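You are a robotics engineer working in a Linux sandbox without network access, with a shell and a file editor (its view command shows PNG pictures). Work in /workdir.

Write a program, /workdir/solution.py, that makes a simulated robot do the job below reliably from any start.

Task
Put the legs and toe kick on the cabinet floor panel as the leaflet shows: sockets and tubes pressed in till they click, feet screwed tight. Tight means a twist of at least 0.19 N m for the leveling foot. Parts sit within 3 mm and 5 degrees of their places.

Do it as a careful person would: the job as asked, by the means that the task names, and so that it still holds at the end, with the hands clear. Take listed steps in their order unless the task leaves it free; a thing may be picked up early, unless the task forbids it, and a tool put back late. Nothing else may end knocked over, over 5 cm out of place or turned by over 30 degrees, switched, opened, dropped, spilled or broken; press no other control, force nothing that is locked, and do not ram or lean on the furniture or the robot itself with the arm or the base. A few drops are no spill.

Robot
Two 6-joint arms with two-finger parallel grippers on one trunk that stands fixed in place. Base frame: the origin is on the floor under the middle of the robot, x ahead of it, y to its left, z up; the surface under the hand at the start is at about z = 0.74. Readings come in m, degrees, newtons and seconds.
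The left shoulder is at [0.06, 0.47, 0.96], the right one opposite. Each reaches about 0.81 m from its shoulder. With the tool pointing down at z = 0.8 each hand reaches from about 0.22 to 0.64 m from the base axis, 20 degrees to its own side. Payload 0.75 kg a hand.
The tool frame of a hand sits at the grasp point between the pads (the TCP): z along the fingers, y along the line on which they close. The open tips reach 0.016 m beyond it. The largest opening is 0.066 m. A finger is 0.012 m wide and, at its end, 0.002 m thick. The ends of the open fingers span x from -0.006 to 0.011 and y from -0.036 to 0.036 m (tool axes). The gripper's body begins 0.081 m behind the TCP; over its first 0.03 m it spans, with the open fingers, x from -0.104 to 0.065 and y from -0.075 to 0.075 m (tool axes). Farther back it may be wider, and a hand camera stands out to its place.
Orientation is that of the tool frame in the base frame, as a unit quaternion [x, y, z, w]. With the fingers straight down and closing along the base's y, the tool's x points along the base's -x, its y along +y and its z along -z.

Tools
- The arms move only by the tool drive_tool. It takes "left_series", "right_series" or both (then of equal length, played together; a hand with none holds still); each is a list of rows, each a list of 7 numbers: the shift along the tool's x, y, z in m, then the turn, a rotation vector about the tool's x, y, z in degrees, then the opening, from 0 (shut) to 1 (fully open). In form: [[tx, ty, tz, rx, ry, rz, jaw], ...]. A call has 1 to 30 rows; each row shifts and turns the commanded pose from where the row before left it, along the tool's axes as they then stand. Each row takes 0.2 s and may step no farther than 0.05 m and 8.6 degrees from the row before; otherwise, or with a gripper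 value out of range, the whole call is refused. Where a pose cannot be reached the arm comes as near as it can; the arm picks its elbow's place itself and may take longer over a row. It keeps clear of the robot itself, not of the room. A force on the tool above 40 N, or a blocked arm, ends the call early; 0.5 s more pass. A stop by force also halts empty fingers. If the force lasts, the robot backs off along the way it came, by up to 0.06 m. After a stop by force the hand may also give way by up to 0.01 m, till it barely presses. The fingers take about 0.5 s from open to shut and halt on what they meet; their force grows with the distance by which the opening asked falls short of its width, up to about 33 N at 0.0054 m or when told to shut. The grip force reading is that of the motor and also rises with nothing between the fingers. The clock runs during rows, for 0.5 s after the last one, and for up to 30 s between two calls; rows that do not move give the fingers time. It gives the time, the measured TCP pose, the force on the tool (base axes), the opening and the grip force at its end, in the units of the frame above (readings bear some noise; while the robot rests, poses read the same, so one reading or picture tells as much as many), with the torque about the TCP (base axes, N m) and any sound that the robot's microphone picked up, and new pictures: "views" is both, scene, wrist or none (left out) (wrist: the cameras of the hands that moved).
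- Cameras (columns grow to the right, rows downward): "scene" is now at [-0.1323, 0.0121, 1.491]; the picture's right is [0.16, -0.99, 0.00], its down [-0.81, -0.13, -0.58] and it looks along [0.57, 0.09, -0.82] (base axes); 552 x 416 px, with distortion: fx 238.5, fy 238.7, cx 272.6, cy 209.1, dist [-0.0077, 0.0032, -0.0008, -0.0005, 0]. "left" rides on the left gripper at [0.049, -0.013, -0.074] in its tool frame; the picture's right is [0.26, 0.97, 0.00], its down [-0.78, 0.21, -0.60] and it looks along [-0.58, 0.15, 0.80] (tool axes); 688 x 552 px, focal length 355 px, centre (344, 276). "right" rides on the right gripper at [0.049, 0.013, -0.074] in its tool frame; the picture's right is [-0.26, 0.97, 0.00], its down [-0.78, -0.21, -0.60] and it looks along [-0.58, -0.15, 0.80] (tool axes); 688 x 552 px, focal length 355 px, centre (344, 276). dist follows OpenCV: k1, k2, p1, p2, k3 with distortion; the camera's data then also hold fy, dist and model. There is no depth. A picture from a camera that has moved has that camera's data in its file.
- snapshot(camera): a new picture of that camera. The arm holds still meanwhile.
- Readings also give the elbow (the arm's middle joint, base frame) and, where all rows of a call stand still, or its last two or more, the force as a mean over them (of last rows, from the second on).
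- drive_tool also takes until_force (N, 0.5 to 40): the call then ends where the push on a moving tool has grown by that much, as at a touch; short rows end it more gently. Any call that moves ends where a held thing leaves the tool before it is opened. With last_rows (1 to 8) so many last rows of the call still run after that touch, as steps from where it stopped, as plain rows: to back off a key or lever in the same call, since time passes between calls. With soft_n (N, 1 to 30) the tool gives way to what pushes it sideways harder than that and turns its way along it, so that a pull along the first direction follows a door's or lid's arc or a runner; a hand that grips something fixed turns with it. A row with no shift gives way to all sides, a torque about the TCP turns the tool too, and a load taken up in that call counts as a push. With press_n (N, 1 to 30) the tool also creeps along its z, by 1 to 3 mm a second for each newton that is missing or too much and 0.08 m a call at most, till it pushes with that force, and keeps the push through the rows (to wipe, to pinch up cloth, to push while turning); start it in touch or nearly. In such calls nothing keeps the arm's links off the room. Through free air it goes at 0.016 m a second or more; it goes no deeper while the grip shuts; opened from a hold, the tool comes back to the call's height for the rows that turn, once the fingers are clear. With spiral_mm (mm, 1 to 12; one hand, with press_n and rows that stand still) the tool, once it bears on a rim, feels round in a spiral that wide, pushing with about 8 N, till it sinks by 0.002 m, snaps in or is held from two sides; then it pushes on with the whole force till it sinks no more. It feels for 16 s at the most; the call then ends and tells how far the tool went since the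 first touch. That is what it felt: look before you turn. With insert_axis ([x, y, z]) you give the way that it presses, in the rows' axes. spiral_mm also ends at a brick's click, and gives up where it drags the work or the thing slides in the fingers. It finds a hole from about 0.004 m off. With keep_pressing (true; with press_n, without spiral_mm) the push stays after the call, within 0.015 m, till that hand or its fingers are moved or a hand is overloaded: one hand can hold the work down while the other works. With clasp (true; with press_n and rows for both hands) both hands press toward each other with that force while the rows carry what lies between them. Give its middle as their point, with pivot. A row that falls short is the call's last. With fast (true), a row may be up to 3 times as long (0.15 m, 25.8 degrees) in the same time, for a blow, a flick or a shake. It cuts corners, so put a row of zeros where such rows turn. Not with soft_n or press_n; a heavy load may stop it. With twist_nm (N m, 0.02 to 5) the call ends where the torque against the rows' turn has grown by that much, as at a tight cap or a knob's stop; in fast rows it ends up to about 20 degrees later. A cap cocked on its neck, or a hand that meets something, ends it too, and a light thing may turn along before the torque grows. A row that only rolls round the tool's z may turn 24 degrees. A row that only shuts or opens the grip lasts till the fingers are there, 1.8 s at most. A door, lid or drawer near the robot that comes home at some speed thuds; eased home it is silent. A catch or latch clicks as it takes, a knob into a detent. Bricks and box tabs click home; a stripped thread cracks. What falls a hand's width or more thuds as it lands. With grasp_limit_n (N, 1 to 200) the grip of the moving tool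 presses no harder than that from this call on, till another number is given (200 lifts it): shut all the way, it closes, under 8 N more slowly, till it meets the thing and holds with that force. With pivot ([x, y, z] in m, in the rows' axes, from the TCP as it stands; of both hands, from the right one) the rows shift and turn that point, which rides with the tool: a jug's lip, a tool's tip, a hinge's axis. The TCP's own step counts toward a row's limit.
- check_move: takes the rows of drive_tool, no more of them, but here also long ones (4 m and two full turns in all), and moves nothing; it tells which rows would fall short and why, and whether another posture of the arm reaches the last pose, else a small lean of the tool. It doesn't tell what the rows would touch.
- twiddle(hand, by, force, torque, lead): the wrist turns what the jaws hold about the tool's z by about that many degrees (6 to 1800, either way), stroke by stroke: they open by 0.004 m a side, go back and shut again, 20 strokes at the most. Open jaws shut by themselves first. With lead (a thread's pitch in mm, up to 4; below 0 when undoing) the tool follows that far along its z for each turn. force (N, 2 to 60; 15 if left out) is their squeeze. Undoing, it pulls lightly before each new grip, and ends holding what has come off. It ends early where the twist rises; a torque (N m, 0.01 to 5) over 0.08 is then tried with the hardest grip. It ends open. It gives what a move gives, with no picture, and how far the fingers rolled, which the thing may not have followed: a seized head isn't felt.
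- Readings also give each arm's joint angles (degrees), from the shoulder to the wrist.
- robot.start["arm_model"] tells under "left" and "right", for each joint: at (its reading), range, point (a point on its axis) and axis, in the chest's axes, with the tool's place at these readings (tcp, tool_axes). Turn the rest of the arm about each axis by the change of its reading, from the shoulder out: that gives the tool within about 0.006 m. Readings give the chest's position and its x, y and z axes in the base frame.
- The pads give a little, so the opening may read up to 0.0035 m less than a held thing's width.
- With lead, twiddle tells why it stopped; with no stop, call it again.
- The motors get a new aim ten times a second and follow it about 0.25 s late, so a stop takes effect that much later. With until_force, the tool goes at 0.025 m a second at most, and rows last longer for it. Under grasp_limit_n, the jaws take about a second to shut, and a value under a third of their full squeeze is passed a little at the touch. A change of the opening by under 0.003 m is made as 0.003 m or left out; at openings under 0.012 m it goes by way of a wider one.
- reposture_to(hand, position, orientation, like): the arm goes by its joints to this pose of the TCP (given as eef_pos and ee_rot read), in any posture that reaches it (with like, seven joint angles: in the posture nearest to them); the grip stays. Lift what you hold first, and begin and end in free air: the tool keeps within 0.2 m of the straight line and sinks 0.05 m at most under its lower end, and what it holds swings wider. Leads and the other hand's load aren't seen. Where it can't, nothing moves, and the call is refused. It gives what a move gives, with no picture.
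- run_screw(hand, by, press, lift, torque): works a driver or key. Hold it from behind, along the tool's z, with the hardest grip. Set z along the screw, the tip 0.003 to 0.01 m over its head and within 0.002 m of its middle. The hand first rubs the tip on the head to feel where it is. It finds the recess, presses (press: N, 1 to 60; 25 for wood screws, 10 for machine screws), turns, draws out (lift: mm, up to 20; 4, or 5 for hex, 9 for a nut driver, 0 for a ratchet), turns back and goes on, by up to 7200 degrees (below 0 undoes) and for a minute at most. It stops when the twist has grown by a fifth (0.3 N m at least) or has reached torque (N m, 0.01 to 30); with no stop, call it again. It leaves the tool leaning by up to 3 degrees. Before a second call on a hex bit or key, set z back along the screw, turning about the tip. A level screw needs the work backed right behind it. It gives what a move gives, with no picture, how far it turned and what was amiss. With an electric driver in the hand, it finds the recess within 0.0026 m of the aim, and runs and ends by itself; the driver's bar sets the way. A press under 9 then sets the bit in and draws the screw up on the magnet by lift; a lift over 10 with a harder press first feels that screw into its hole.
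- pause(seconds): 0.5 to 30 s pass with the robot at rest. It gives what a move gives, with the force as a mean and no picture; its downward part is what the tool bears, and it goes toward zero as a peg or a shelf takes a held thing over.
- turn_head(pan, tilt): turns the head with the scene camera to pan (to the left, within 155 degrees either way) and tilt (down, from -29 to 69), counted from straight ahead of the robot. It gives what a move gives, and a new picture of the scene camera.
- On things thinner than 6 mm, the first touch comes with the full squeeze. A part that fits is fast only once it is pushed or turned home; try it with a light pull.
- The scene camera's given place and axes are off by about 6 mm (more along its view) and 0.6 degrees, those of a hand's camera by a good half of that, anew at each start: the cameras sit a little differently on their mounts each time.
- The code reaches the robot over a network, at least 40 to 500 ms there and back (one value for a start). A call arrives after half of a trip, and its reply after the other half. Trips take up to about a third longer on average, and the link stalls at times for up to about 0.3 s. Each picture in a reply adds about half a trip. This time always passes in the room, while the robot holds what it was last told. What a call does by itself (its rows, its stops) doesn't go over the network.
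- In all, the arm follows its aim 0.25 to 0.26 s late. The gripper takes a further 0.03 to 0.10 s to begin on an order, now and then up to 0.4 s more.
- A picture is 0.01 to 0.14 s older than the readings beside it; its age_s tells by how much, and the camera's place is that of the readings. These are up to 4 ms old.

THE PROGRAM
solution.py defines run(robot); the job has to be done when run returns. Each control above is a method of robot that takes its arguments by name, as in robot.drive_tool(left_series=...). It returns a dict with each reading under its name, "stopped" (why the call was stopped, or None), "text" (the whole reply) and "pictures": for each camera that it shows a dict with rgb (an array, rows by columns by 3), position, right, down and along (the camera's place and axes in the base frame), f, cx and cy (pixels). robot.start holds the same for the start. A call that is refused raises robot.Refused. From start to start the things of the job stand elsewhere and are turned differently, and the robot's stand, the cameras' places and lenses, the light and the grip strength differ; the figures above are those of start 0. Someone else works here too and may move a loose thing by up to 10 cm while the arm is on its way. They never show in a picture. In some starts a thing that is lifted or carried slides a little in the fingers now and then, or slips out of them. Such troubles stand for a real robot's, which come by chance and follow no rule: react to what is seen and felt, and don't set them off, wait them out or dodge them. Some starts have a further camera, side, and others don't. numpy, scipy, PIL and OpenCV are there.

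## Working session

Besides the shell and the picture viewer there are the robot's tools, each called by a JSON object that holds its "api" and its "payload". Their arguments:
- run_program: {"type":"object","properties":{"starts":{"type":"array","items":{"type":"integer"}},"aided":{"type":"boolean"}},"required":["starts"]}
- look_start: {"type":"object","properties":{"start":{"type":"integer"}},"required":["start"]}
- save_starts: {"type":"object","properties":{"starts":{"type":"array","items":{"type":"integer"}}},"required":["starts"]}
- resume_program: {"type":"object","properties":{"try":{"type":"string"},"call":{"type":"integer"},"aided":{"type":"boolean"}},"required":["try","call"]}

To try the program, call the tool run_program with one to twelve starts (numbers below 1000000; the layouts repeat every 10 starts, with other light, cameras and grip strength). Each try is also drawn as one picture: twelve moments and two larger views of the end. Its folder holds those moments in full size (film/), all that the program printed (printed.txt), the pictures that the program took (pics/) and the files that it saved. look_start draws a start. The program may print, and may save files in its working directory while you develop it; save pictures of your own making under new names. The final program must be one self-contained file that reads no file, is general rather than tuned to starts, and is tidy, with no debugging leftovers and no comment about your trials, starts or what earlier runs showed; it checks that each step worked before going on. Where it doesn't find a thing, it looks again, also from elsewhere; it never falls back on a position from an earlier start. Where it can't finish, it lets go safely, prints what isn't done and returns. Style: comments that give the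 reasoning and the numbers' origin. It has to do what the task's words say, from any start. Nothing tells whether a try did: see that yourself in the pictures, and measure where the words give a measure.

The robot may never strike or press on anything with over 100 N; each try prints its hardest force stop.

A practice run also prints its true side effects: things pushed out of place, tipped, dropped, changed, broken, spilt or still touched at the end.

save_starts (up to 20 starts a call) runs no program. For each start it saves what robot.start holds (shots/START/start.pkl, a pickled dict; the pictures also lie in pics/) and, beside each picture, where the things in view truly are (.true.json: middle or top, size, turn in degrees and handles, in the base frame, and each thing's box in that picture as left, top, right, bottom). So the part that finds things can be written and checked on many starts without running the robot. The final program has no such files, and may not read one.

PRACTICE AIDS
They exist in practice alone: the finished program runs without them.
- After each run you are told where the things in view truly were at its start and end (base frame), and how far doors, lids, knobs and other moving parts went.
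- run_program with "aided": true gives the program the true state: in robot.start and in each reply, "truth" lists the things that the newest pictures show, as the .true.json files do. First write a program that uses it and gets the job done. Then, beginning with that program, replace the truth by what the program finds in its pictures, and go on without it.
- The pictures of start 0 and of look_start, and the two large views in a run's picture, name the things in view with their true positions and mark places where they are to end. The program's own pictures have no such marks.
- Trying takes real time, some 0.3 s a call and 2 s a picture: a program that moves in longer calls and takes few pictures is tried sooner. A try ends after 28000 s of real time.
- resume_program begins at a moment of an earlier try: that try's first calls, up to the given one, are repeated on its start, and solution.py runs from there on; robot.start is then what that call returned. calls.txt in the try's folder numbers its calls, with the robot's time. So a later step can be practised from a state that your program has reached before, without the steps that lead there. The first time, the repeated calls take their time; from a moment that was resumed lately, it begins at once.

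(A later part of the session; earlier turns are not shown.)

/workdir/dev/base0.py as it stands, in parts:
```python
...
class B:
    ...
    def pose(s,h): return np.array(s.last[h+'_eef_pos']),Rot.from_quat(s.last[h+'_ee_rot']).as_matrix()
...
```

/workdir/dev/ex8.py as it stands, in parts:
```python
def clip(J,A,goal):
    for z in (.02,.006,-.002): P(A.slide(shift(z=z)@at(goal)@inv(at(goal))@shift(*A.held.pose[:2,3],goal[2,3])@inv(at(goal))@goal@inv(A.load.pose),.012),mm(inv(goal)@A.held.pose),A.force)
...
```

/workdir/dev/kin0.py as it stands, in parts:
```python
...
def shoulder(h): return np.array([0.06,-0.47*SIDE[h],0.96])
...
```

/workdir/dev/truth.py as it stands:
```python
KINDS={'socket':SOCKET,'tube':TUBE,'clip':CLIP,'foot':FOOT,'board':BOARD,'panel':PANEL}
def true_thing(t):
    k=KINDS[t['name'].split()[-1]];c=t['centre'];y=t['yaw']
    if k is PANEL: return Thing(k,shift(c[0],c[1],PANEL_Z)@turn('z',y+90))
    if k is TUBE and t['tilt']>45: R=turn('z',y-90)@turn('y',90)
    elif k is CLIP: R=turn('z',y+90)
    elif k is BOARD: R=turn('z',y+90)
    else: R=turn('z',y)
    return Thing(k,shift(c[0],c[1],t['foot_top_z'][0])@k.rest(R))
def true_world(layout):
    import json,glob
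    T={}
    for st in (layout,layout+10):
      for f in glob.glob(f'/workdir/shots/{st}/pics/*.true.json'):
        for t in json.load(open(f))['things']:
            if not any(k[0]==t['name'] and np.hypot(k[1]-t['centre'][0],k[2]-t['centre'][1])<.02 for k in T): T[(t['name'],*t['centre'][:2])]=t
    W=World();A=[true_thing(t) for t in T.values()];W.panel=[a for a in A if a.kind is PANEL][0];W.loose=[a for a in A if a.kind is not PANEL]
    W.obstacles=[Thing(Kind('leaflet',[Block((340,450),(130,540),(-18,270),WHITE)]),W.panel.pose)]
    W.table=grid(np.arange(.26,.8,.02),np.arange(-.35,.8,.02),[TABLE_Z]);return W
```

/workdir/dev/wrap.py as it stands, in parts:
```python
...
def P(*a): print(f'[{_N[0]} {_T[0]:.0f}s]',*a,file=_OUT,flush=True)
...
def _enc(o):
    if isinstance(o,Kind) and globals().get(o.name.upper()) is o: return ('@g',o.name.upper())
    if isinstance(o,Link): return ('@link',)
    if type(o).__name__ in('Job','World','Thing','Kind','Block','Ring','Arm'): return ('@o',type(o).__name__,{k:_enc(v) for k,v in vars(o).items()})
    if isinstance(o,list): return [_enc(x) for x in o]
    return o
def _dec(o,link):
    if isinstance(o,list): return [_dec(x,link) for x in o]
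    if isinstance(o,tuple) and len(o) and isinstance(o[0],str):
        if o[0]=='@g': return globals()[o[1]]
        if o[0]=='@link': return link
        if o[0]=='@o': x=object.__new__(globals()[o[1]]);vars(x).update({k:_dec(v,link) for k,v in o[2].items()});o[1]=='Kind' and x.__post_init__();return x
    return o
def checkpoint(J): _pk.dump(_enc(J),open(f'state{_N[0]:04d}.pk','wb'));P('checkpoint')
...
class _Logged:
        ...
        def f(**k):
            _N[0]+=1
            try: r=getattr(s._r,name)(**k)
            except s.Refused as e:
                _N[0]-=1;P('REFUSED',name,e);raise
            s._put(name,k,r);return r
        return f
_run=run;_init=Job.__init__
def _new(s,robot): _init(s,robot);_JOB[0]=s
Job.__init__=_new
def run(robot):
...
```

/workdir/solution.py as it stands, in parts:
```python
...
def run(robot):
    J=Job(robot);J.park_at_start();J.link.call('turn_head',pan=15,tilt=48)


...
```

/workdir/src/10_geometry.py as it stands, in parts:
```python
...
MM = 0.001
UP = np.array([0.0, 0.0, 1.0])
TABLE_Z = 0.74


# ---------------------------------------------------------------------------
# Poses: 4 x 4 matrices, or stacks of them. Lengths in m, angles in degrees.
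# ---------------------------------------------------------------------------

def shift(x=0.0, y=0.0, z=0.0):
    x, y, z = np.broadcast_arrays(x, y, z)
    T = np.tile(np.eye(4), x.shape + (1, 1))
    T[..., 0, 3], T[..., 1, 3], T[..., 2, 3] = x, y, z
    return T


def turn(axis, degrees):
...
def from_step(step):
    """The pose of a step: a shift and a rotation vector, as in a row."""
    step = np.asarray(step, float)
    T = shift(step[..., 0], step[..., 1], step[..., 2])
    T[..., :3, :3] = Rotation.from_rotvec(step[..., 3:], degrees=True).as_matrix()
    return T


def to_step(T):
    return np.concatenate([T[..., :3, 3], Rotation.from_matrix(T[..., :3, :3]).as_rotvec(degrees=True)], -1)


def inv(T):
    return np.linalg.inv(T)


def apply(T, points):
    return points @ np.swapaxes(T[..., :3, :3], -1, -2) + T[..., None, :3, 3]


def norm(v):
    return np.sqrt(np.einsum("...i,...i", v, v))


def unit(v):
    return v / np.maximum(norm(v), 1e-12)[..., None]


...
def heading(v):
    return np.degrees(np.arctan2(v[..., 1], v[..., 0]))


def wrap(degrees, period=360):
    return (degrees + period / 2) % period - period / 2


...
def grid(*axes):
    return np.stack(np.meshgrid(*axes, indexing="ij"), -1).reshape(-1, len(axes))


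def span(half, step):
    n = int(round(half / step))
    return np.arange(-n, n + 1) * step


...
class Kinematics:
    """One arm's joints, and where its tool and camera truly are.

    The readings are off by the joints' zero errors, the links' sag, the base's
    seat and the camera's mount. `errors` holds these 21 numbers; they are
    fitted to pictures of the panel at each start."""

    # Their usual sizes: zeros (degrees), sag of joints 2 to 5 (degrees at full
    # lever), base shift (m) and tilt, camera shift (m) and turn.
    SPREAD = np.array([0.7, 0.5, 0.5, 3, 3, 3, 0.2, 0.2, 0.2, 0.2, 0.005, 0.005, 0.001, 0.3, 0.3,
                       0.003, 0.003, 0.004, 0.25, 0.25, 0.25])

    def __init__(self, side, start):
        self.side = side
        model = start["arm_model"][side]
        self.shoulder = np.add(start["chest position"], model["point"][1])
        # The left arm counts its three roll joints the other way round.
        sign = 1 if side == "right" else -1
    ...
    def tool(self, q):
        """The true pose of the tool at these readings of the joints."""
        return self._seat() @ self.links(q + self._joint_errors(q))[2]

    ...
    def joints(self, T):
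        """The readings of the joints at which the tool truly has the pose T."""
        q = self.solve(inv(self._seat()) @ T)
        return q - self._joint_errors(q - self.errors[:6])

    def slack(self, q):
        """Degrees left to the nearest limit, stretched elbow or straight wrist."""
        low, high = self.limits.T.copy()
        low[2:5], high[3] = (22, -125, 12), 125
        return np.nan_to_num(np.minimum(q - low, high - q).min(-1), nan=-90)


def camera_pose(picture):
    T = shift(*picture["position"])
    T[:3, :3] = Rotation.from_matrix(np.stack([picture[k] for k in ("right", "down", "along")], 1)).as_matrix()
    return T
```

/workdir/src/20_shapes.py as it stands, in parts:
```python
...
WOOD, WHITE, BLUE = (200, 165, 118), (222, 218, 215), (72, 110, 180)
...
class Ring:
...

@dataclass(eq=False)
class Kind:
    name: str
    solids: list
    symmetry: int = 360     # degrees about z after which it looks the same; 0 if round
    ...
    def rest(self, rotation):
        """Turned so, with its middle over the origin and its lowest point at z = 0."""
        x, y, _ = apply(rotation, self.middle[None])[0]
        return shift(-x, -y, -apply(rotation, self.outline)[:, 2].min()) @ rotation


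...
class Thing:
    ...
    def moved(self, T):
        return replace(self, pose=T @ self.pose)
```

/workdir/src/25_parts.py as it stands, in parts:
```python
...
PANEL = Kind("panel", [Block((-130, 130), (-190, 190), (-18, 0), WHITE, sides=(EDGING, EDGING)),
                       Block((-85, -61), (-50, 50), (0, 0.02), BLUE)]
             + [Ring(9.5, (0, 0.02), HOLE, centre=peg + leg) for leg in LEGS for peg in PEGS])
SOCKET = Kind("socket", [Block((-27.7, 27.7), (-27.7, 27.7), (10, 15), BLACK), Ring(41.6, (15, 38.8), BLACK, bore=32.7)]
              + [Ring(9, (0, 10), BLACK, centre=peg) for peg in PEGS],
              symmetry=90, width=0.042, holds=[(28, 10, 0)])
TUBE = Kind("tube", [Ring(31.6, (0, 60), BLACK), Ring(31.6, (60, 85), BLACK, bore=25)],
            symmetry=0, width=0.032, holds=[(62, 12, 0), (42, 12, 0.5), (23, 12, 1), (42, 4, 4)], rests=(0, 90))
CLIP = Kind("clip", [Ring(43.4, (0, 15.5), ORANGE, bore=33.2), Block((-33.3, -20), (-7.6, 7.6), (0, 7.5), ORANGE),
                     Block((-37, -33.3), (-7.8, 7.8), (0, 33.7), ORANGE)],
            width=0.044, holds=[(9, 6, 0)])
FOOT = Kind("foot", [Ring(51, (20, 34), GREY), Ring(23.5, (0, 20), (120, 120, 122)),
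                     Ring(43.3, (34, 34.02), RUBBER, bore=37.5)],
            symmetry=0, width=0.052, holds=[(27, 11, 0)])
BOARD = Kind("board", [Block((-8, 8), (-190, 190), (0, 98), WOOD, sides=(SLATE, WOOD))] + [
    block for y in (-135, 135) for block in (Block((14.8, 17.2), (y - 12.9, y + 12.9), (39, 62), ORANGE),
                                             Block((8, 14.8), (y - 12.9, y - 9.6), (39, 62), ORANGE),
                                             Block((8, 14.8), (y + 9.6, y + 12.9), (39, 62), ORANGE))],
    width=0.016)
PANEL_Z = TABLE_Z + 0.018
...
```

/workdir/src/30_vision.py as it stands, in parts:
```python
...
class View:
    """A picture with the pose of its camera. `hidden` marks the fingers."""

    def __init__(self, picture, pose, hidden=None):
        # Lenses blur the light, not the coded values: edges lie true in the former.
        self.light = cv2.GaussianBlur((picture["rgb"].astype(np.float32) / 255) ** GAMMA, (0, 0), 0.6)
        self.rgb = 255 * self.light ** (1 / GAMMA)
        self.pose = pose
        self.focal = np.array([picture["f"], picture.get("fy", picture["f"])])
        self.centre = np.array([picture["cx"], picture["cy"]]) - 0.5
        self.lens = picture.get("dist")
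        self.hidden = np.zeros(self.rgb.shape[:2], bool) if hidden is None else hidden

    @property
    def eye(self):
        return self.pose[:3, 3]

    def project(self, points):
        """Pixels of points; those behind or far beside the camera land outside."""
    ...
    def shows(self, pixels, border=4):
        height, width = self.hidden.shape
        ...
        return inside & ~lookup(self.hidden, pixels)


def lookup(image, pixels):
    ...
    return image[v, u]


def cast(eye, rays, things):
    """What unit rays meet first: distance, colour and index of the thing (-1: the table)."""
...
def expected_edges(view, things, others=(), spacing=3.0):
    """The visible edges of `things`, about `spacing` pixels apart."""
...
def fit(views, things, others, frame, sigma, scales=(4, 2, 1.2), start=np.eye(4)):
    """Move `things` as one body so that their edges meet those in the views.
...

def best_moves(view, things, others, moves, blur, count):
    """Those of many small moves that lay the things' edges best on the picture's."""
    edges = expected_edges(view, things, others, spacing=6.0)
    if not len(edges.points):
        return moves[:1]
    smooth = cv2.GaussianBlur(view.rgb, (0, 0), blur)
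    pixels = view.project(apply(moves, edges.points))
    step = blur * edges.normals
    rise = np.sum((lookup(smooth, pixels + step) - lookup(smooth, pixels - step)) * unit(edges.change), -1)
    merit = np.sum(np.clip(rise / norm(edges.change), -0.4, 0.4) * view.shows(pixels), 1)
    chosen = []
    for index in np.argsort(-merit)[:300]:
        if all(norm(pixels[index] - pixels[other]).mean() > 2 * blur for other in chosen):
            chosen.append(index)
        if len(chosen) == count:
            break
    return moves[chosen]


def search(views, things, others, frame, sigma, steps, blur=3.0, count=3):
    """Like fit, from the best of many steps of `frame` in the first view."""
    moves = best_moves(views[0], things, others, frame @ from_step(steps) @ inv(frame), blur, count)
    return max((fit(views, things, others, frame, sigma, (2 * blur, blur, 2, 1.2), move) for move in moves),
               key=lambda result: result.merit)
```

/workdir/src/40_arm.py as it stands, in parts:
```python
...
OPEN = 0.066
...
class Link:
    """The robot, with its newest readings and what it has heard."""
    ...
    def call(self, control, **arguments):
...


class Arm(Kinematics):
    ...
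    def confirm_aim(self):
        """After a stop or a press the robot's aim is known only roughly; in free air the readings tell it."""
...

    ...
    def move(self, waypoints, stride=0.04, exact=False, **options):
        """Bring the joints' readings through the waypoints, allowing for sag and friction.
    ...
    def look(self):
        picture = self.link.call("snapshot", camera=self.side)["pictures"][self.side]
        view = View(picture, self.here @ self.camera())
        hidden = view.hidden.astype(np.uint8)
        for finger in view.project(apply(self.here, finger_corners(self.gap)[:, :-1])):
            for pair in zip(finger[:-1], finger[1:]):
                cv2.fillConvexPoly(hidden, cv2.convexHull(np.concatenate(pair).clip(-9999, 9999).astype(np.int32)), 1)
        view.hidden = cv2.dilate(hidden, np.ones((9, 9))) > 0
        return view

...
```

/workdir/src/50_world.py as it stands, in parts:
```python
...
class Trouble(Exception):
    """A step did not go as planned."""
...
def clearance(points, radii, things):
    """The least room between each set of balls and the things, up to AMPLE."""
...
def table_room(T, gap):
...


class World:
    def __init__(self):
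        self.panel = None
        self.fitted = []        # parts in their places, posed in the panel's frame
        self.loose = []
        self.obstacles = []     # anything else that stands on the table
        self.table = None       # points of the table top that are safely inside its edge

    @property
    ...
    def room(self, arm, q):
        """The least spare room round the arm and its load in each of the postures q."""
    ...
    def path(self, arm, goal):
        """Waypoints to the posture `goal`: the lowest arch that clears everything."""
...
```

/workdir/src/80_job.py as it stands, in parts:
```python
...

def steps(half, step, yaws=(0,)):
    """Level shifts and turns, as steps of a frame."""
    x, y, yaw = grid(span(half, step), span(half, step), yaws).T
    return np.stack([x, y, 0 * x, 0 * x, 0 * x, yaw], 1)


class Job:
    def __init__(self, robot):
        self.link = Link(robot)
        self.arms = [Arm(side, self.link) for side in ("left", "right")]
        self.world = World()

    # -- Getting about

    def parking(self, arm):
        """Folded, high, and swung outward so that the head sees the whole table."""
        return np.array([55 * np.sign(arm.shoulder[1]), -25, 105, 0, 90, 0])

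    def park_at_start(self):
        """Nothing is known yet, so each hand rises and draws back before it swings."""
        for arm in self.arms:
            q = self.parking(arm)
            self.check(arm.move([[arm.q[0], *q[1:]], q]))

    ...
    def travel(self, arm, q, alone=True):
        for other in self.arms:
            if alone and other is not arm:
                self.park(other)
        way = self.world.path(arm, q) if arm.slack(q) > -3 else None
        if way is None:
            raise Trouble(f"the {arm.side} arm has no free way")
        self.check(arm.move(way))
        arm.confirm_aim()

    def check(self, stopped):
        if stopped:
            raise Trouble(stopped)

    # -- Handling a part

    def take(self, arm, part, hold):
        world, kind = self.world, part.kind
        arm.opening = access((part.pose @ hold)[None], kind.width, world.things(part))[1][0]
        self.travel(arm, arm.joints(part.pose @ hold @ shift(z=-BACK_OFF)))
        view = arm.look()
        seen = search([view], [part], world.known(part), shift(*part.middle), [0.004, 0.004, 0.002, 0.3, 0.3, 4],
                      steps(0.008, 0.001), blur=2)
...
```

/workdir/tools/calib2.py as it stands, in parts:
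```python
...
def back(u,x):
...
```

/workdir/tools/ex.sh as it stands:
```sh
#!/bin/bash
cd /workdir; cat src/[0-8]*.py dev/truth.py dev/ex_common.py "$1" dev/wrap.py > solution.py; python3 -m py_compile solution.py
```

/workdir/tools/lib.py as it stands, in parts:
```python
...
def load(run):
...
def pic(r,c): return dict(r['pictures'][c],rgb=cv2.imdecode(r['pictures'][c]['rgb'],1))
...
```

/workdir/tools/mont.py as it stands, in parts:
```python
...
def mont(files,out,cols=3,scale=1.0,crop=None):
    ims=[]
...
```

View /workdir/v/a.png

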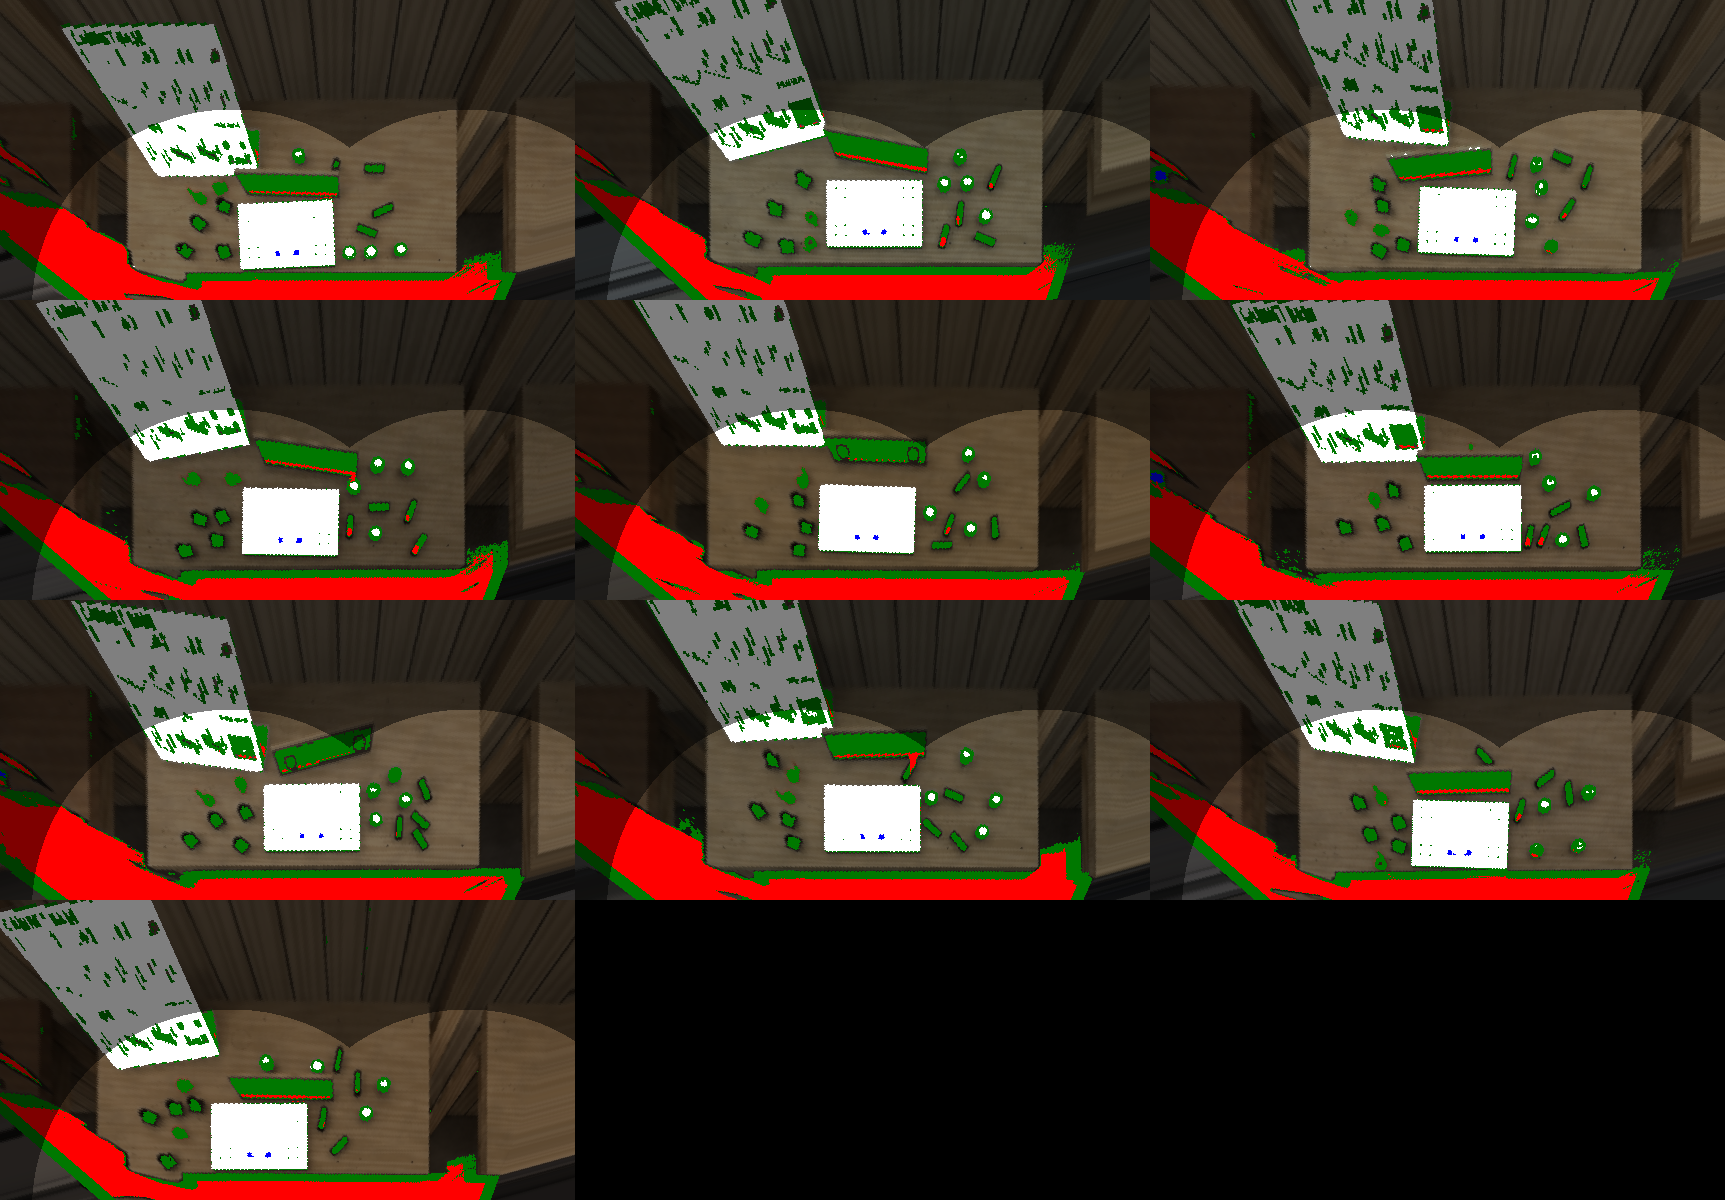

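```bash
cd /workdir && cat > src/60_find.py <<'E'


# ---------------------------------------------------------------------------
# Finding things: colour tells where to look, edges tell what is there
# ---------------------------------------------------------------------------

# The table seen from above, and the part of it that a hand can get to.
CELL = 0.004
MAP = grid(np.arange(300) * CELL + 0.1, span(1.2, CELL), [TABLE_Z]).reshape(300, -1, 3)
IN_REACH = np.hypot(MAP[..., 0] - 0.06, np.abs(MAP[..., 1]) - 0.47) < 0.82
AHEAD = IN_REACH & (MAP[..., 0] > 0.25) & (np.abs(MAP[..., 1]) < 0.6)
PART_HEIGHT = 0.018     # of a loose part's middle, roughly


def from_above(view, height):
    """The colour that the view has over each cell of the map at this height; NaN where it has none."""
    pixels = view.project(MAP + height * UP)
    return np.where(view.shows(pixels)[..., None], lookup(view.rgb, pixels), np.nan)


def tints(colours, table):
    """Masks of the cells that are plain wood, not wood at all, and white.

    Colours count relative to the table's, which cancels the light and the camera's cast."""
    sample = colours[table & ~np.isnan(colours[..., 0])]
    red, green, blue = np.moveaxis(colours / (np.median(sample, 0) if len(sample) else np.nan), -1, 0)
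    # For the same red, grey has about 1.6 times the blue of this wood, and orange 0.6 times the green.
    grey, orange = blue > 1.22 * red, green < 0.8 * red
    return ~grey & ~orange & (red > 0.7), grey | orange, grey & (blue > 1.3)


def disc(radius):
    return (np.hypot(*np.meshgrid(span(radius, CELL), span(radius, CELL))) <= radius).astype(np.uint8)


def grown(mask, radius):
    """Wider by this radius, or narrower if it is below zero."""
    return (cv2.dilate if radius > 0 else cv2.erode)(mask.astype(np.uint8), disc(abs(radius))) > 0


def patches(mask, least):
    """The connected patches of more than `least` square metres, without their holes, largest first."""
    labels, _ = ndimage.label(ndimage.binary_fill_holes(mask))
    areas = np.bincount(labels[labels > 0], minlength=1) * CELL ** 2
    return [labels == label for label in np.argsort(-areas) if areas[label] > least]


def hull(mask):
    corners = cv2.convexHull(np.argwhere(mask)[:, ::-1].astype(np.int32))
    return cv2.fillConvexPoly(np.zeros(mask.shape, np.uint8), corners, 1) > 0


def rectangle(patch):
    """The least rectangle round a patch: a frame with y along its length, and its width and length."""
    centre, size, yaw = cv2.minAreaRect(MAP[patch][:, :2].astype(np.float32))
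    return shift(*centre, TABLE_Z) @ turn("z", yaw + 90 * (size[0] > size[1])), np.sort(size)


def steps(half, step, yaws=(0,)):
    """Level shifts and turns, as steps of a frame."""
    x, y, yaw = grid(span(half, step), span(half, step), yaws).T
    return np.stack([x, y, 0 * x, 0 * x, 0 * x, yaw], 1)


def level(pose, z):
    return shift(*pose[:2, 3], z) @ turn("z", heading(pose[:3, 0]))


def find_panel(view, fitted):
    """The panel's pose as the view has it, or None. Its label and holes tell front from back."""
    for patch in patches(tints(from_above(view, PANEL_Z - TABLE_Z), AHEAD)[2], 0.04):
        frame, size = rectangle(patch)
        if norm(size - (0.26, 0.38)) < 0.05:
            poses = level(frame, PANEL_Z) @ turn("z", np.array([0, 180]))
            fits = [search([view], [Thing(PANEL, pose), *(part.moved(pose) for part in fitted)], [], pose,
                           [0.02, 0.02, 0.006, 0.6, 0.6, 3], steps(0.02, 0.004, span(4, 2)), blur=1.5) for pose in poses]
            best = np.argmax([result.merit for result in fits])
            trace("panel", [(round(f.merit), round(f.share, 2)) for f in fits])
            if fits[best].share > 0.5:
                return fits[best].move @ poses[best]
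    return None


def find_room(view, world):
    """The table top, and a fence of posts at the foot of whatever tall white thing stands on it: the leaflet."""
    wood, _, white = tints(from_above(view, 0), AHEAD)
    panel = grown(np.all(np.abs(apply(inv(world.panel.pose), MAP)[..., :2]) < (0.13, 0.19), -1), 0.02)
    world.top = hull(patches(grown(grown(wood & IN_REACH | panel, -0.016), 0.016), 0)[0])
    world.obstacles = []
    for patch in patches(white & ~panel, 0.02):
        world.top &= ~grown(hull(patch), 0.012)
        rays = (MAP[patch] - view.eye)[:, :2]
        sectors = np.round(heading(rays) / 2)
        feet = [min(rays[sectors == sector], key=norm) for sector in np.unique(sectors)]
        posts = [Ring(80, (0, 300), WHITE, centre=(view.eye[:2] + foot + 0.04 * unit(foot)) / MM) for foot in feet]
        world.obstacles.append(Thing(Kind("leaflet", posts), shift(z=TABLE_Z)))


def find_board(view, world):
    """The board, standing on its edge, or None. Its pockets tell which way it faces."""
    _, foreign, white = tints(from_above(view, 0.05), world.top)
    # The board's face covers a strip that is wider than any other part.
    strips = grown(grown(ndimage.binary_fill_holes(grown(foreign & ~white & grown(world.top, 0.03), CELL)), -0.028), 0.024)
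    for patch in patches(strips, 0.012):
        frame, size = rectangle(patch)
        if size[0] < 0.17 and 0.3 < size[1] < 0.55:
            poses = frame @ turn("z", np.array([0, 180]))
            fits = [search([view], [Thing(BOARD, pose)], world.assembly, pose, [0.03, 0.03, 0.002, 0.3, 0.3, 6],
                           steps(0.06, 0.005, span(9, 1.5)), blur=1.5) for pose in poses]
            best = np.argmax([result.merit for result in fits])
            trace("board", [(round(f.merit), round(f.share, 2)) for f in fits])
            if fits[best].share > 0.5:
                return Thing(BOARD, level(fits[best].move @ poses[best], TABLE_Z))
    return None


def oddities(view, world, things):
    """The cells at which the view shows something else than bare table or panel, though none of `things` is there."""
    colours = from_above(view, PART_HEIGHT)
    cells = world.top & ~np.isnan(colours[..., 0])
    _, expected, owner = cast(view.eye, unit(MAP[cells] + PART_HEIGHT * UP - view.eye), things)
    table, panel = np.zeros((2, *cells.shape), bool)
    table[cells], panel[cells] = owner < 0, norm(expected - WHITE) < 5
    # Known things and the picture's blur reach a little beyond their outlines.
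    table, panel = (mask & ~grown(cells & ~mask, 0.008) for mask in (table, panel))
    odd = table & tints(colours, table)[1]
    if panel.any():
        odd |= panel & (colours[..., 2] < 0.8 * np.median(colours[panel, 2]))
    return odd


def spots(odd):
    """The middles of part-sized patches."""
    cover = cv2.filter2D(odd.astype(np.float32), -1, disc(0.024) / disc(0.024).sum())
    cover = cv2.GaussianBlur(cover, (0, 0), 2)
    return list(MAP[(cover > 0.16) & (cover >= cv2.dilate(cover, disc(0.028)))] + PART_HEIGHT * UP)


def identify(view, world, spot, kinds):
    """The part that lies at a spot, or None."""
    floor = PANEL_Z if np.all(np.abs(apply(inv(world.panel.pose), spot[None])[0, :2]) < (0.13, 0.19)) else TABLE_Z
    frame, known = shift(*spot[:2], floor), world.known()
    moves = frame @ from_step(steps(0.03, 0.002)) @ inv(frame)
    guesses = []
    for kind in kinds:
        for lie in kind.lies():
            part = Thing(kind, frame @ lie)
            (move,), (merit,) = best_moves(view, [part], known, moves, 3.0, 1)
            guesses.append((merit, part.moved(move)))
    fits = [(fit([view], [part], known, shift(*part.middle), [0.005, 0.005, 0.002, 0.5, 0.5, 10], (6, 4, 2, 1.2)), part)
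            for _, part in sorted(guesses, key=lambda guess: -guess[0])[:5]]
    seen, part = max(fits, key=lambda pair: pair[0].merit)
    trace("identify", part.kind.name, view, part, seen)
    if seen.share < 0.5 or seen.found < 20:
        return None
    return part.settled(seen.move, view.eye)
E
python3 - <<'E'
s=open('/workdir/src/30_vision.py').read()
a=s.index('def best_moves');b=s.index('def search')
s=s[:a]+'''def best_moves(view, things, others, moves, blur, count):
    """Those of many small moves that lay the things' edges best on the picture's, and how well."""
    edges = expected_edges(view, things, others, spacing=2 * blur)
    if not len(edges.points):
        return moves[:1], [0.0]
    smooth = view.blurred(blur)
    pixels = view.project(apply(moves, edges.points))
    step = blur * edges.normals
    rise = np.sum((lookup(smooth, pixels + step) - lookup(smooth, pixels - step)) * unit(edges.change), -1)
    merit = (np.clip(rise / norm(edges.change), -0.4, 0.4) - 0.12) * view.shows(pixels) @ edges.trust
    chosen = []
    for index in np.argsort(-merit)[:300]:
        if all(norm(pixels[index] - pixels[other]).mean() > 2 * blur for other in chosen):
            chosen.append(index)
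        if len(chosen) == count:
            break
    return moves[chosen], merit[chosen]


'''+s[b:].replace("moves = best_moves(","moves, _ = best_moves(")
s=s.replace('''        self.hidden = np.zeros(self.rgb.shape[:2], bool) if hidden is None else hidden
''','''        self.hidden = np.zeros(self.rgb.shape[:2], bool)
        self.blurred = lru_cache(lambda blur: cv2.GaussianBlur(self.rgb, (0, 0), blur))
''').replace("def __init__(self, picture, pose, hidden=None):","def __init__(self, picture, pose):")
open('/workdir/src/30_vision.py','w').write(s)
s=open('/workdir/src/20_shapes.py').read()
s=s.replace('''

@dataclass(eq=False)
class Thing:''','''
    def lies(self):
        """Its poses at rest, 15 degrees apart where they look different."""
        return [turn("z", yaw) @ self.rest(turn("y", lean)) for lean in self.rests
                for yaw in range(0, 360 if lean % 180 else self.symmetry or 1, 15)]


@dataclass(eq=False)
class Thing:''')
s=s.replace('''        return replace(self, pose=T @ self.pose)
''','''        return replace(self, pose=T @ self.pose)

    def settled(self, move, eye):
        """After a move that was seen from `eye`, but still at rest: at the same height and lean."""
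        ray = self.moved(move).middle - eye
        middle = eye + ray * (self.middle[2] - eye[2]) / ray[2]
        return self.moved(shift(*middle) @ turn("z", heading(move[:3, 0])) @ shift(*-self.middle))
''')
open('/workdir/src/20_shapes.py','w').write(s)
s=open('/workdir/src/80_job.py').read()
a=s.index('def steps(');b=s.index('class Job')
s=s[:a]+s[b:]
open('/workdir/src/80_job.py','w').write(s)
E
cat > tools/s3.py <<'E'
exec(open('tools/lib.py').read());exec(open('dev/truth.py').read())
def trace(*w): print(*w,end=' | ')
ims=[]
for s in range(10):
    t=time.time();L=load(f'015_start{s}');p=pic(L[-1][2],'scene');v=View(p,camera_pose(p));W=World();TW=true_world(s)
    T=find_panel(v,[]);W.panel=Thing(PANEL,level(T,PANEL_Z));v.pose=W.panel.pose@inv(T)@v.pose
    find_room(v,W);b=find_board(v,W);W.loose=[b];C=TW.panel.pose@inv(W.panel.pose);tb=[t for t in TW.loose if t.kind is BOARD][0]
    odd=oddities(v,W,W.known());S=spots(odd)
    print((to_step(inv(TW.panel.pose)@W.panel.pose)*1000)[[0,1]].round(),(to_step(inv(tb.pose)@C@b.pose)*[1e3,1e3,0,0,0,1])[[0,1,5]].round(),len(S),'%.1f'%(time.time()-t))
    im=np.nan_to_num(from_above(v,.018))[...,::-1].astype(np.uint8);im[~W.top]//=2;im[odd]=(0,160,0)
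    px=lambda p:(int(round((p[1]+1.2)/CELL)),int(round((p[0]-.1)/CELL)));im=im.copy()
    for q in S: cv2.circle(im,px(q),2,(0,0,255),-1)
    for o in W.obstacles:
        for r in o.kind.solids: cv2.circle(im,px(r.centre),10,(255,0,255),1)
    ims.append(im[:240,130:][::-1,::-1].copy())
mont(ims,'v/a.png',3,1.2)
E
python3 tools/s3.py
```

```text
panel [(264, np.float64(0.99)), (38, np.float64(0.5))] | board [(60, np.float64(0.81)), (67, np.float64(0.91))] | [-1. -8.] [1. 1. 1.] 19 1.0
panel [(46, np.float64(0.51)), (285, np.float64(1.0))] | board [(79, np.float64(0.87)), (87, np.float64(1.0))] | [16. -1.] [-0. -0. -0.] 17 1.1
panel [(29, np.float64(0.48)), (243, np.float64(1.0))] | board [(68, np.float64(1.0)), (64, np.float64(0.92))] | [-6. -3.] [ 0. -1. -1.] 20 1.0
panel [(48, np.float64(0.51)), (286, np.float64(1.0))] | board [(71, np.float64(0.87)), (75, np.float64(0.96))] | [4. 8.] [ 0.  1. -0.] 22 1.2
panel [(52, np.float64(0.52)), (263, np.float64(1.0))] | board [(79, np.float64(1.0)), (72, np.float64(1.0))] | [5. 7.] [-0. -2.  1.] 20 1.1
panel [(29, np.float64(0.48)), (246, np.float64(0.99))] | board [(55, np.float64(0.84)), (60, np.float64(0.91))] | [-5.  6.] [ 1. -0. -0.] 16 0.9
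panel [(36, np.float64(0.5)), (238, np.float64(1.0))] | board [(64, np.float64(1.0)), (70, np.float64(1.0))] | [ 5. -1.] [-0.  1. -0.] 17 0.8
panel [(240, np.float64(1.0)), (33, np.float64(0.49))] | board [(62, np.float64(0.98)), (60, np.float64(0.9))] | [-1.  8.] [-0.  0. -0.] 21 0.9
panel [(86, np.float64(0.58)), (259, np.float64(0.94))] | board [(84, np.float64(1.0)), (75, np.float64(0.86))] | [ 2. -9.] [ 1.  1. -0.] 22 1.3
panel [(29, np.float64(0.47)), (269, np.float64(0.92))] | board [(48, np.float64(0.69)), (57, np.float64(0.79))] | [-6.  1.] [ 1.  2. -0.] 23 1.0
```

View /workdir/v/a.png

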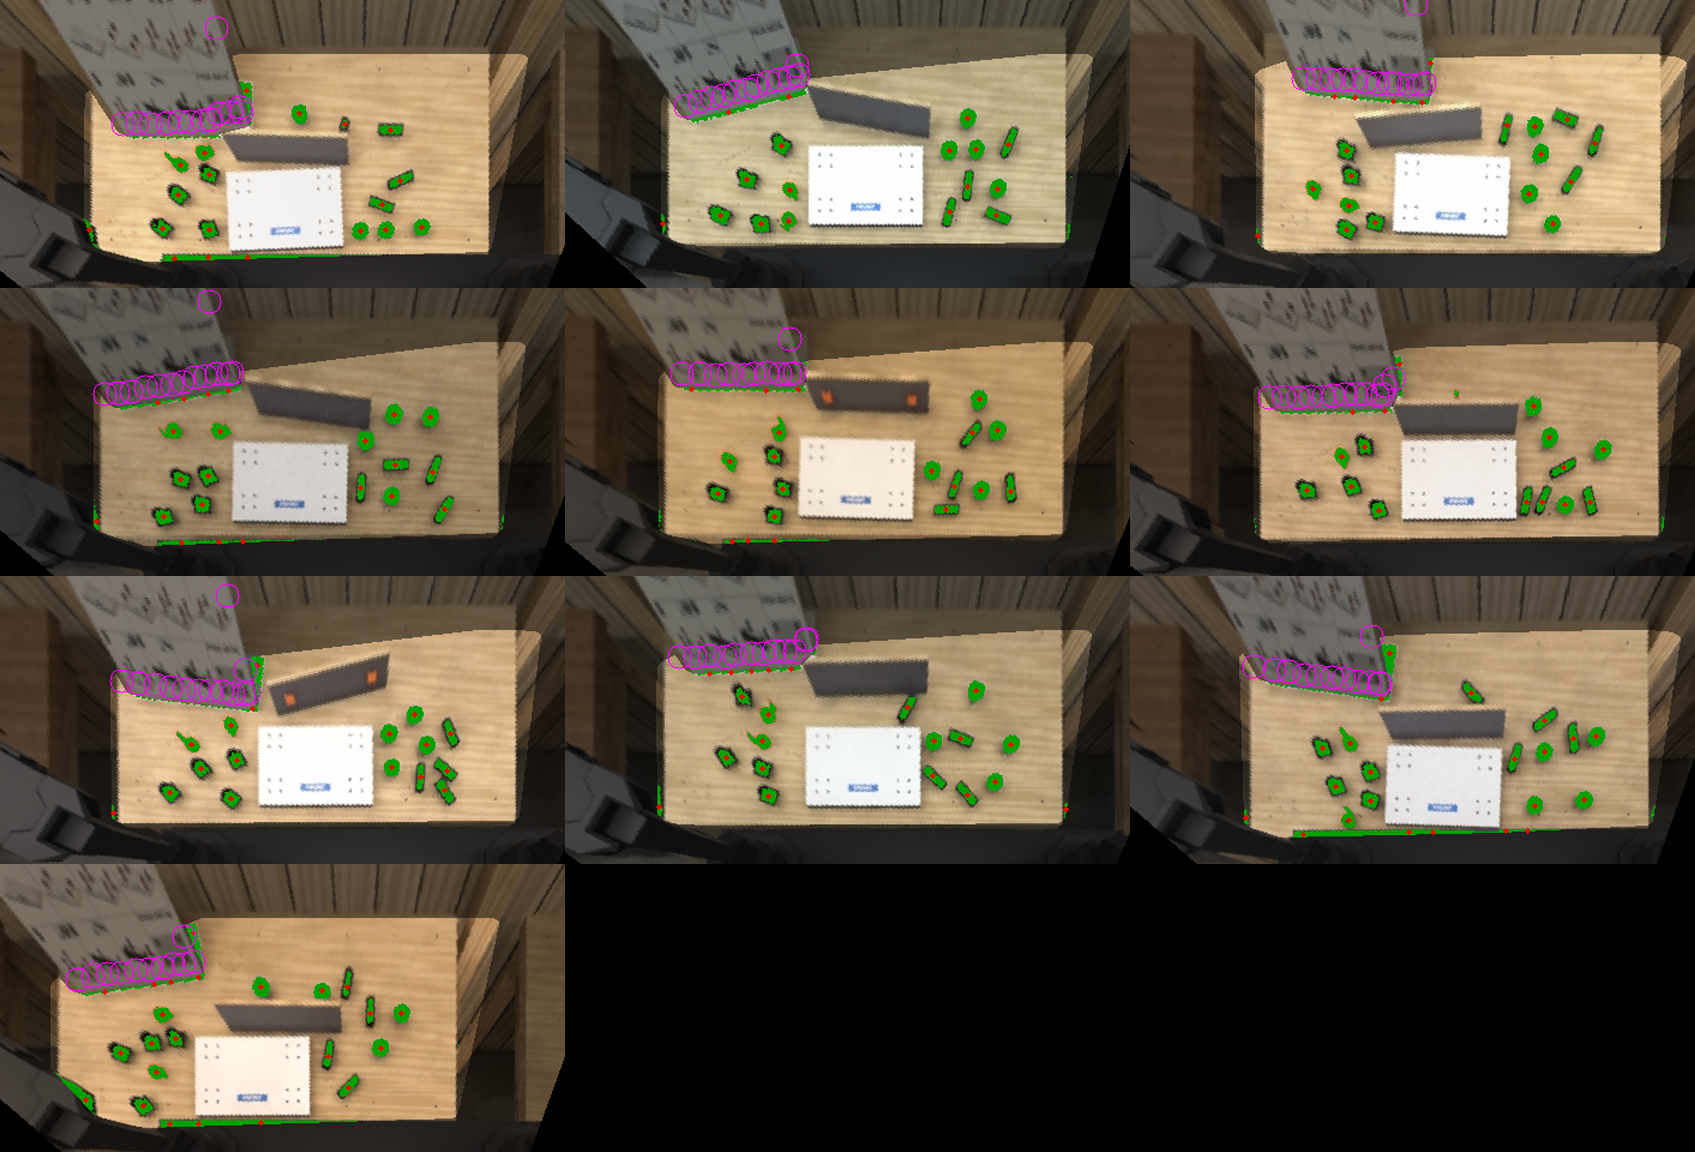

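```bash
cd /workdir && python3 - <<'E'
s=open('/workdir/src/60_find.py').read()
s=s.replace('''    return ~grey & ~orange & (red > 0.7), grey | orange, grey & (blue > 1.3)''','''    return ~grey & ~orange & (red > 0.7), grey | orange | (red < 0.4), grey & (blue > 1.3)''')
s=s.replace('''    wood, _, white = tints(from_above(view, 0), AHEAD)
''','''    wood, _, white = tints(from_above(view, 0), AHEAD)
''')
s=s.replace('''    world.top = hull(patches(grown(grown(wood & IN_REACH | panel, -0.016), 0.016), 0)[0])
''','''    world.top = hull(patches(grown(wood & IN_REACH | panel, -0.02), 0)[0])
''').replace("world.top &= ~grown(hull(patch), 0.012)","world.top &= ~grown(hull(patch), 0.028)")
s=s.replace("MAP)[..., :2]) < (0.13, 0.19), -1), 0.02)","MAP)[..., :2]) < (0.13, 0.19), -1), 0.012)")
s=s.replace("grown(world.top, 0.03)","grown(world.top, 0.06)")
open('/workdir/src/60_find.py','w').write(s)
s=open('/workdir/src/10_geometry.py').read()
s=s.replace("SPREAD = np.array([0.7, 0.5, 0.5, 3, 3, 3, 0.2, 0.2, 0.2, 0.2, 0.005, 0.005, 0.001, 0.3, 0.3,","SPREAD = np.array([1.0, 0.5, 0.5, 3, 3, 3, 0.2, 0.2, 0.2, 0.2, 0.01, 0.01, 0.001, 0.3, 0.3,")
s=s.replace('''TABLE_Z = 0.74
''','''TABLE_Z = 0.74


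def trace(*words):
    """Stands in for the development log."""
''')
open('/workdir/src/10_geometry.py','w').write(s)
s=open('/workdir/src/50_world.py').read()
s=s.replace('''        self.table = None       # points of the table top that are safely inside its edge
''','''        self.top = None         # the cells of the map that are table top
        self.table = None       # those where a part can safely be set down
''')
open('/workdir/src/50_world.py','w').write(s)
s=open('/workdir/src/80_job.py').read()
a=s.index('def trace(');b=s.index('    # -- Handling a part')
s=s[:a]+'class Job(Rig):\n'+s[b:]
open('/workdir/src/80_job.py','w').write(s)
s=open('/workdir/dev/wrap.py').read()
s=s.replace("_init=Job.__init__","_init=Rig.__init__").replace("Job.__init__=_new","Rig.__init__=_new")
s=s.replace("if isinstance(o,list): return [_enc(x) for x in o]","if isinstance(o,list): return [_enc(x) for x in o]\n    if isinstance(o,dict): return ('@d',[[_enc(k),_enc(v)] for k,v in o.items()])")
s=s.replace("        if o[0]=='@link': return link","        if o[0]=='@link': return link\n        if o[0]=='@d': return {_dec(k,link):_dec(v,link) for k,v in o[1]}")
open('/workdir/dev/wrap.py','w').write(s)
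E
cat > src/75_rig.py <<'E'


# ---------------------------------------------------------------------------
# Getting about and looking round
# ---------------------------------------------------------------------------

KIT = {SOCKET: 4, TUBE: 4, CLIP: 2, FOOT: 4}


def viewpoints(world, arm, target, distances, azimuths=range(0, 360, 20), elevations=range(35, 90, 10)):
    """Postures in which the hand's camera has the target just above the fingers, with the hand
    over the tallest part. Returns them with their cameras' distances and elevations."""
    azimuth, elevation, roll, distance = grid(azimuths, elevations, range(0, 360, 30), distances).T
    camera = (shift(*target) @ turn("z", azimuth) @ turn("y", 90 + elevation) @ shift(z=-distance)
              @ turn("z", roll) @ turn("x", -14))
    T = camera @ inv(arm.camera())
    q = arm.joints(T)
    good = (arm.slack(q) > 5) & (table_room(T, OPEN) > 0.115) & (T[:, 2, 2] < -0.2)
    good[good] = world.room(arm, q[good]) > 0.015 if good.any() else False
    return q[good], distance[good], elevation[good]


def check(stopped):
    if stopped:
        raise Trouble(stopped)


class Rig:
    def __init__(self, robot):
        self.link = Link(robot)
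        self.arms = [Arm(side, self.link) for side in ("left", "right")]
        self.world = World()
        self.head = None        # the head camera's pose, corrected by the panel

    @staticmethod
    def parking(arm):
        """Folded, high, and swung outward so that the head sees the whole table."""
        return np.array([55 * np.sign(arm.shoulder[1]), -25, 105, 0, 90, 0])

    def park(self, arm):
        if np.abs(arm.q - self.parking(arm)).max() > 5:
            self.travel(arm, self.parking(arm), alone=False)

    def travel(self, arm, q, alone=True):
        """Only one arm at a time is over the table, so they can't meet."""
        for other in self.arms:
            if alone and other is not arm:
                self.park(other)
        way = self.world.path(arm, q) if arm.slack(q) > -3 else None
        if way is None:
            raise Trouble(f"the {arm.side} arm has no free way")
        check(arm.move(way))
        arm.confirm_aim()

    def get_bearings(self):
        """Find panel, table and board with the head, and then the arms' errors by the panel."""
        world = self.world
        for arm in self.arms:
            # Nothing is known yet, so each hand rises and draws back before it swings.
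            q = self.parking(arm)
            check(arm.move([[arm.q[0], *q[1:]], q]))
        for pan, tilt in ((12, 50), (25, 55), (0, 45), (-20, 50)):
            picture = self.link.call("turn_head", pan=pan, tilt=tilt)["pictures"]["scene"]
            view = View(picture, camera_pose(picture))
            pose = find_panel(view, [])
            if pose is not None:
                world.panel = Thing(PANEL, level(pose, PANEL_Z))
                self.head = view.pose = world.panel.pose @ inv(pose) @ view.pose
                find_room(view, world)
                board = find_board(view, world)
                if board:
                    world.loose = [board]
                    break
        else:
            raise Trouble("the panel and the board are not in sight")
        for arm in self.arms:
            self.calibrate(arm)

    def calibrate(self, arm):
        """Sight the panel in postures that differ as much as they can."""
        world, sightings = self.world, []
        postures, distances, _ = viewpoints(world, arm, world.panel.middle, (0.26, 0.32, 0.4, 0.48))
        merit = np.exp(-distances / 0.3 - (postures[:, 3] / 130) ** 2 - (postures[:, 5] / 300) ** 2)
        novelty = np.full(len(postures), 150.0)
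        pans = grid([0], [0], [0], span(8, 1), span(8, 1), span(7.5, 2.5))
        for _ in range(14 if len(postures) else 0):
            q = postures[np.argmax(merit * novelty)]
            novelty = np.minimum(novelty, norm((postures - q) * [2, 1, 1, 1, 1, 0.6]))
            if world.path(arm, q) is None:
                continue
            self.travel(arm, q)
            view = arm.look()
            seen = search([view], [world.panel], world.loose, view.pose, [0.015] * 3 + [5] * 3, pans, 4, 4)
            trace("calib", arm.side, view, world.panel, seen, view.pose, q.round())
            if seen.share > 0.6:
                sightings.append((dict(self.link.readings), inv(seen.move) @ view.pose))
                misses = arm.calibrate(sightings)
                trace("misses", misses.round(1), arm.errors[:6].round(1), arm.errors[15:18] * 1000)
                if len(sightings) >= 7:
                    return
        if len(sightings) < 4:
            raise Trouble(f"the {arm.side} hand's camera does not see the panel well")

    def look_at(self, target, **limits):
        """A near view of the target from the hand that gets one most easily, or None."""
        options = []
        for arm in self.arms:
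            postures, distances, elevations = viewpoints(self.world, arm, target, (0.2, 0.26, 0.34), **limits)
            if len(postures):
                eyes = (arm.tool(postures) @ arm.camera())[:, :3, 3]
                sight_lines = np.linspace(eyes, target + 0.05 * unit(eyes - target), 30, axis=1)
                free = clearance(sight_lines, 0.012, self.world.known()) > 0
                costs = distances / 0.03 + np.abs(elevations - 55) / 15 + np.abs(postures - arm.q).max(1) / 50
                options += [(cost, arm, q) for cost, q in zip(costs[free], postures[free])]
        for _, arm, q in sorted(options, key=lambda option: option[0])[:8]:
            if self.world.path(arm, q) is not None:
                self.travel(arm, q)
                return arm.look()
        return None

    def missing(self):
        """The kinds of which a part is neither fitted nor known to lie somewhere."""
        parts = self.world.fitted + self.world.loose
        return [kind for kind, count in KIT.items() if sum(part.kind is kind for part in parts) < count]

    def overview(self):
        for arm in self.arms:
            self.park(arm)
        return View(self.link.call("snapshot", camera="scene")["pictures"]["scene"], self.head)

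    def survey(self):
        """Bring the world up to date: the head shows where things are, a hand's camera what they are."""
        world, view = self.world, self.overview()
        clues = spots(oddities(view, world, world.known()))
        # What the head can't see lies behind the board; after that the whole table is swept.
        board = next(thing for thing in world.loose if thing.kind is BOARD)
        behind = apply(board.pose, grid([0.06 * np.sign(board.pose[0, 0])], [0, -0.13, 0.13], [PART_HEIGHT]))
        sweep = MAP[::30, ::30][(world.top & IN_REACH)[::30, ::30]] + PART_HEIGHT * UP
        settled = []
        for targets in (clues, behind, sweep):
            for target in sorted(targets, key=lambda point: (point[1] < world.panel.middle[1], norm(point - world.panel.middle))):
                if not self.missing():
                    return
                if all(norm(target - point) > 0.035 for point in settled + [part.middle for part in world.loose]):
                    view = self.look_at(target)
                    settled += [target] + (self.name_parts(view) if view else [])

    def name_parts(self, view):
        """Add the parts that this view shows near and whole."""
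        world, tried = self.world, []
        while self.missing():
            near = [spot for spot in spots(oddities(view, world, world.known())) if norm(spot - view.eye) < 0.37
                    and all(norm(spot - other) > 0.03 for other in tried)
                    and view.shows(view.project(spot + grid([-0.035, 0.035], [-0.035, 0.035], [0]))).all()]
            if not near:
                break
            tried.append(min(near, key=lambda spot: norm(spot - view.eye)))
            part = identify(view, world, tried[-1], KIT)
            if part and part.kind in self.missing():
                world.loose.append(part)
        return []
E
sed -i 's/self\.check(/check(/g' src/80_job.py
cat > dev/ex11.py <<'E'
def run(robot):
    J=Job(robot);J.get_bearings();checkpoint(J);J.survey();checkpoint(J);P('missing',[k.name for k in J.missing()])
    for t in J.world.loose:
        if t.kind is TUBE:
            a=heading(t.pose[:3,2])
            v=J.look_at(t.middle,azimuths=(np.array([0,180])[:,None]+[-30,0,30]+a).ravel(),elevations=[35,45]);P('tube',t.middle,v is not None)
E
tools/ex.sh dev/ex11.py; python3 tools/s3.py | sed 's/.*|//'
```

```text
 [-1. -8.] [-163.  686.   94.] 19 0.9
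 [16. -1.] [-332.  664.  101.] 20 0.9
 [-6. -3.] [ 0. -1. -1.] 11 0.8
 [4. 8.] [ 0.  1. -0.] 16 1.0
 [5. 7.] [ 267. -705.  -87.] 21 0.8
 [-5.  6.] [-199.  686.   90.] 19 0.8
 [ 5. -1.] [  43. -773. -105.] 19 0.8
 [-1.  8.] [-234.  723.   88.] 20 0.8
 [ 2. -9.] [ 1.  1. -0.] 17 0.9
 [-6.  1.] [ 1.  2. -0.] 7 0.9
```

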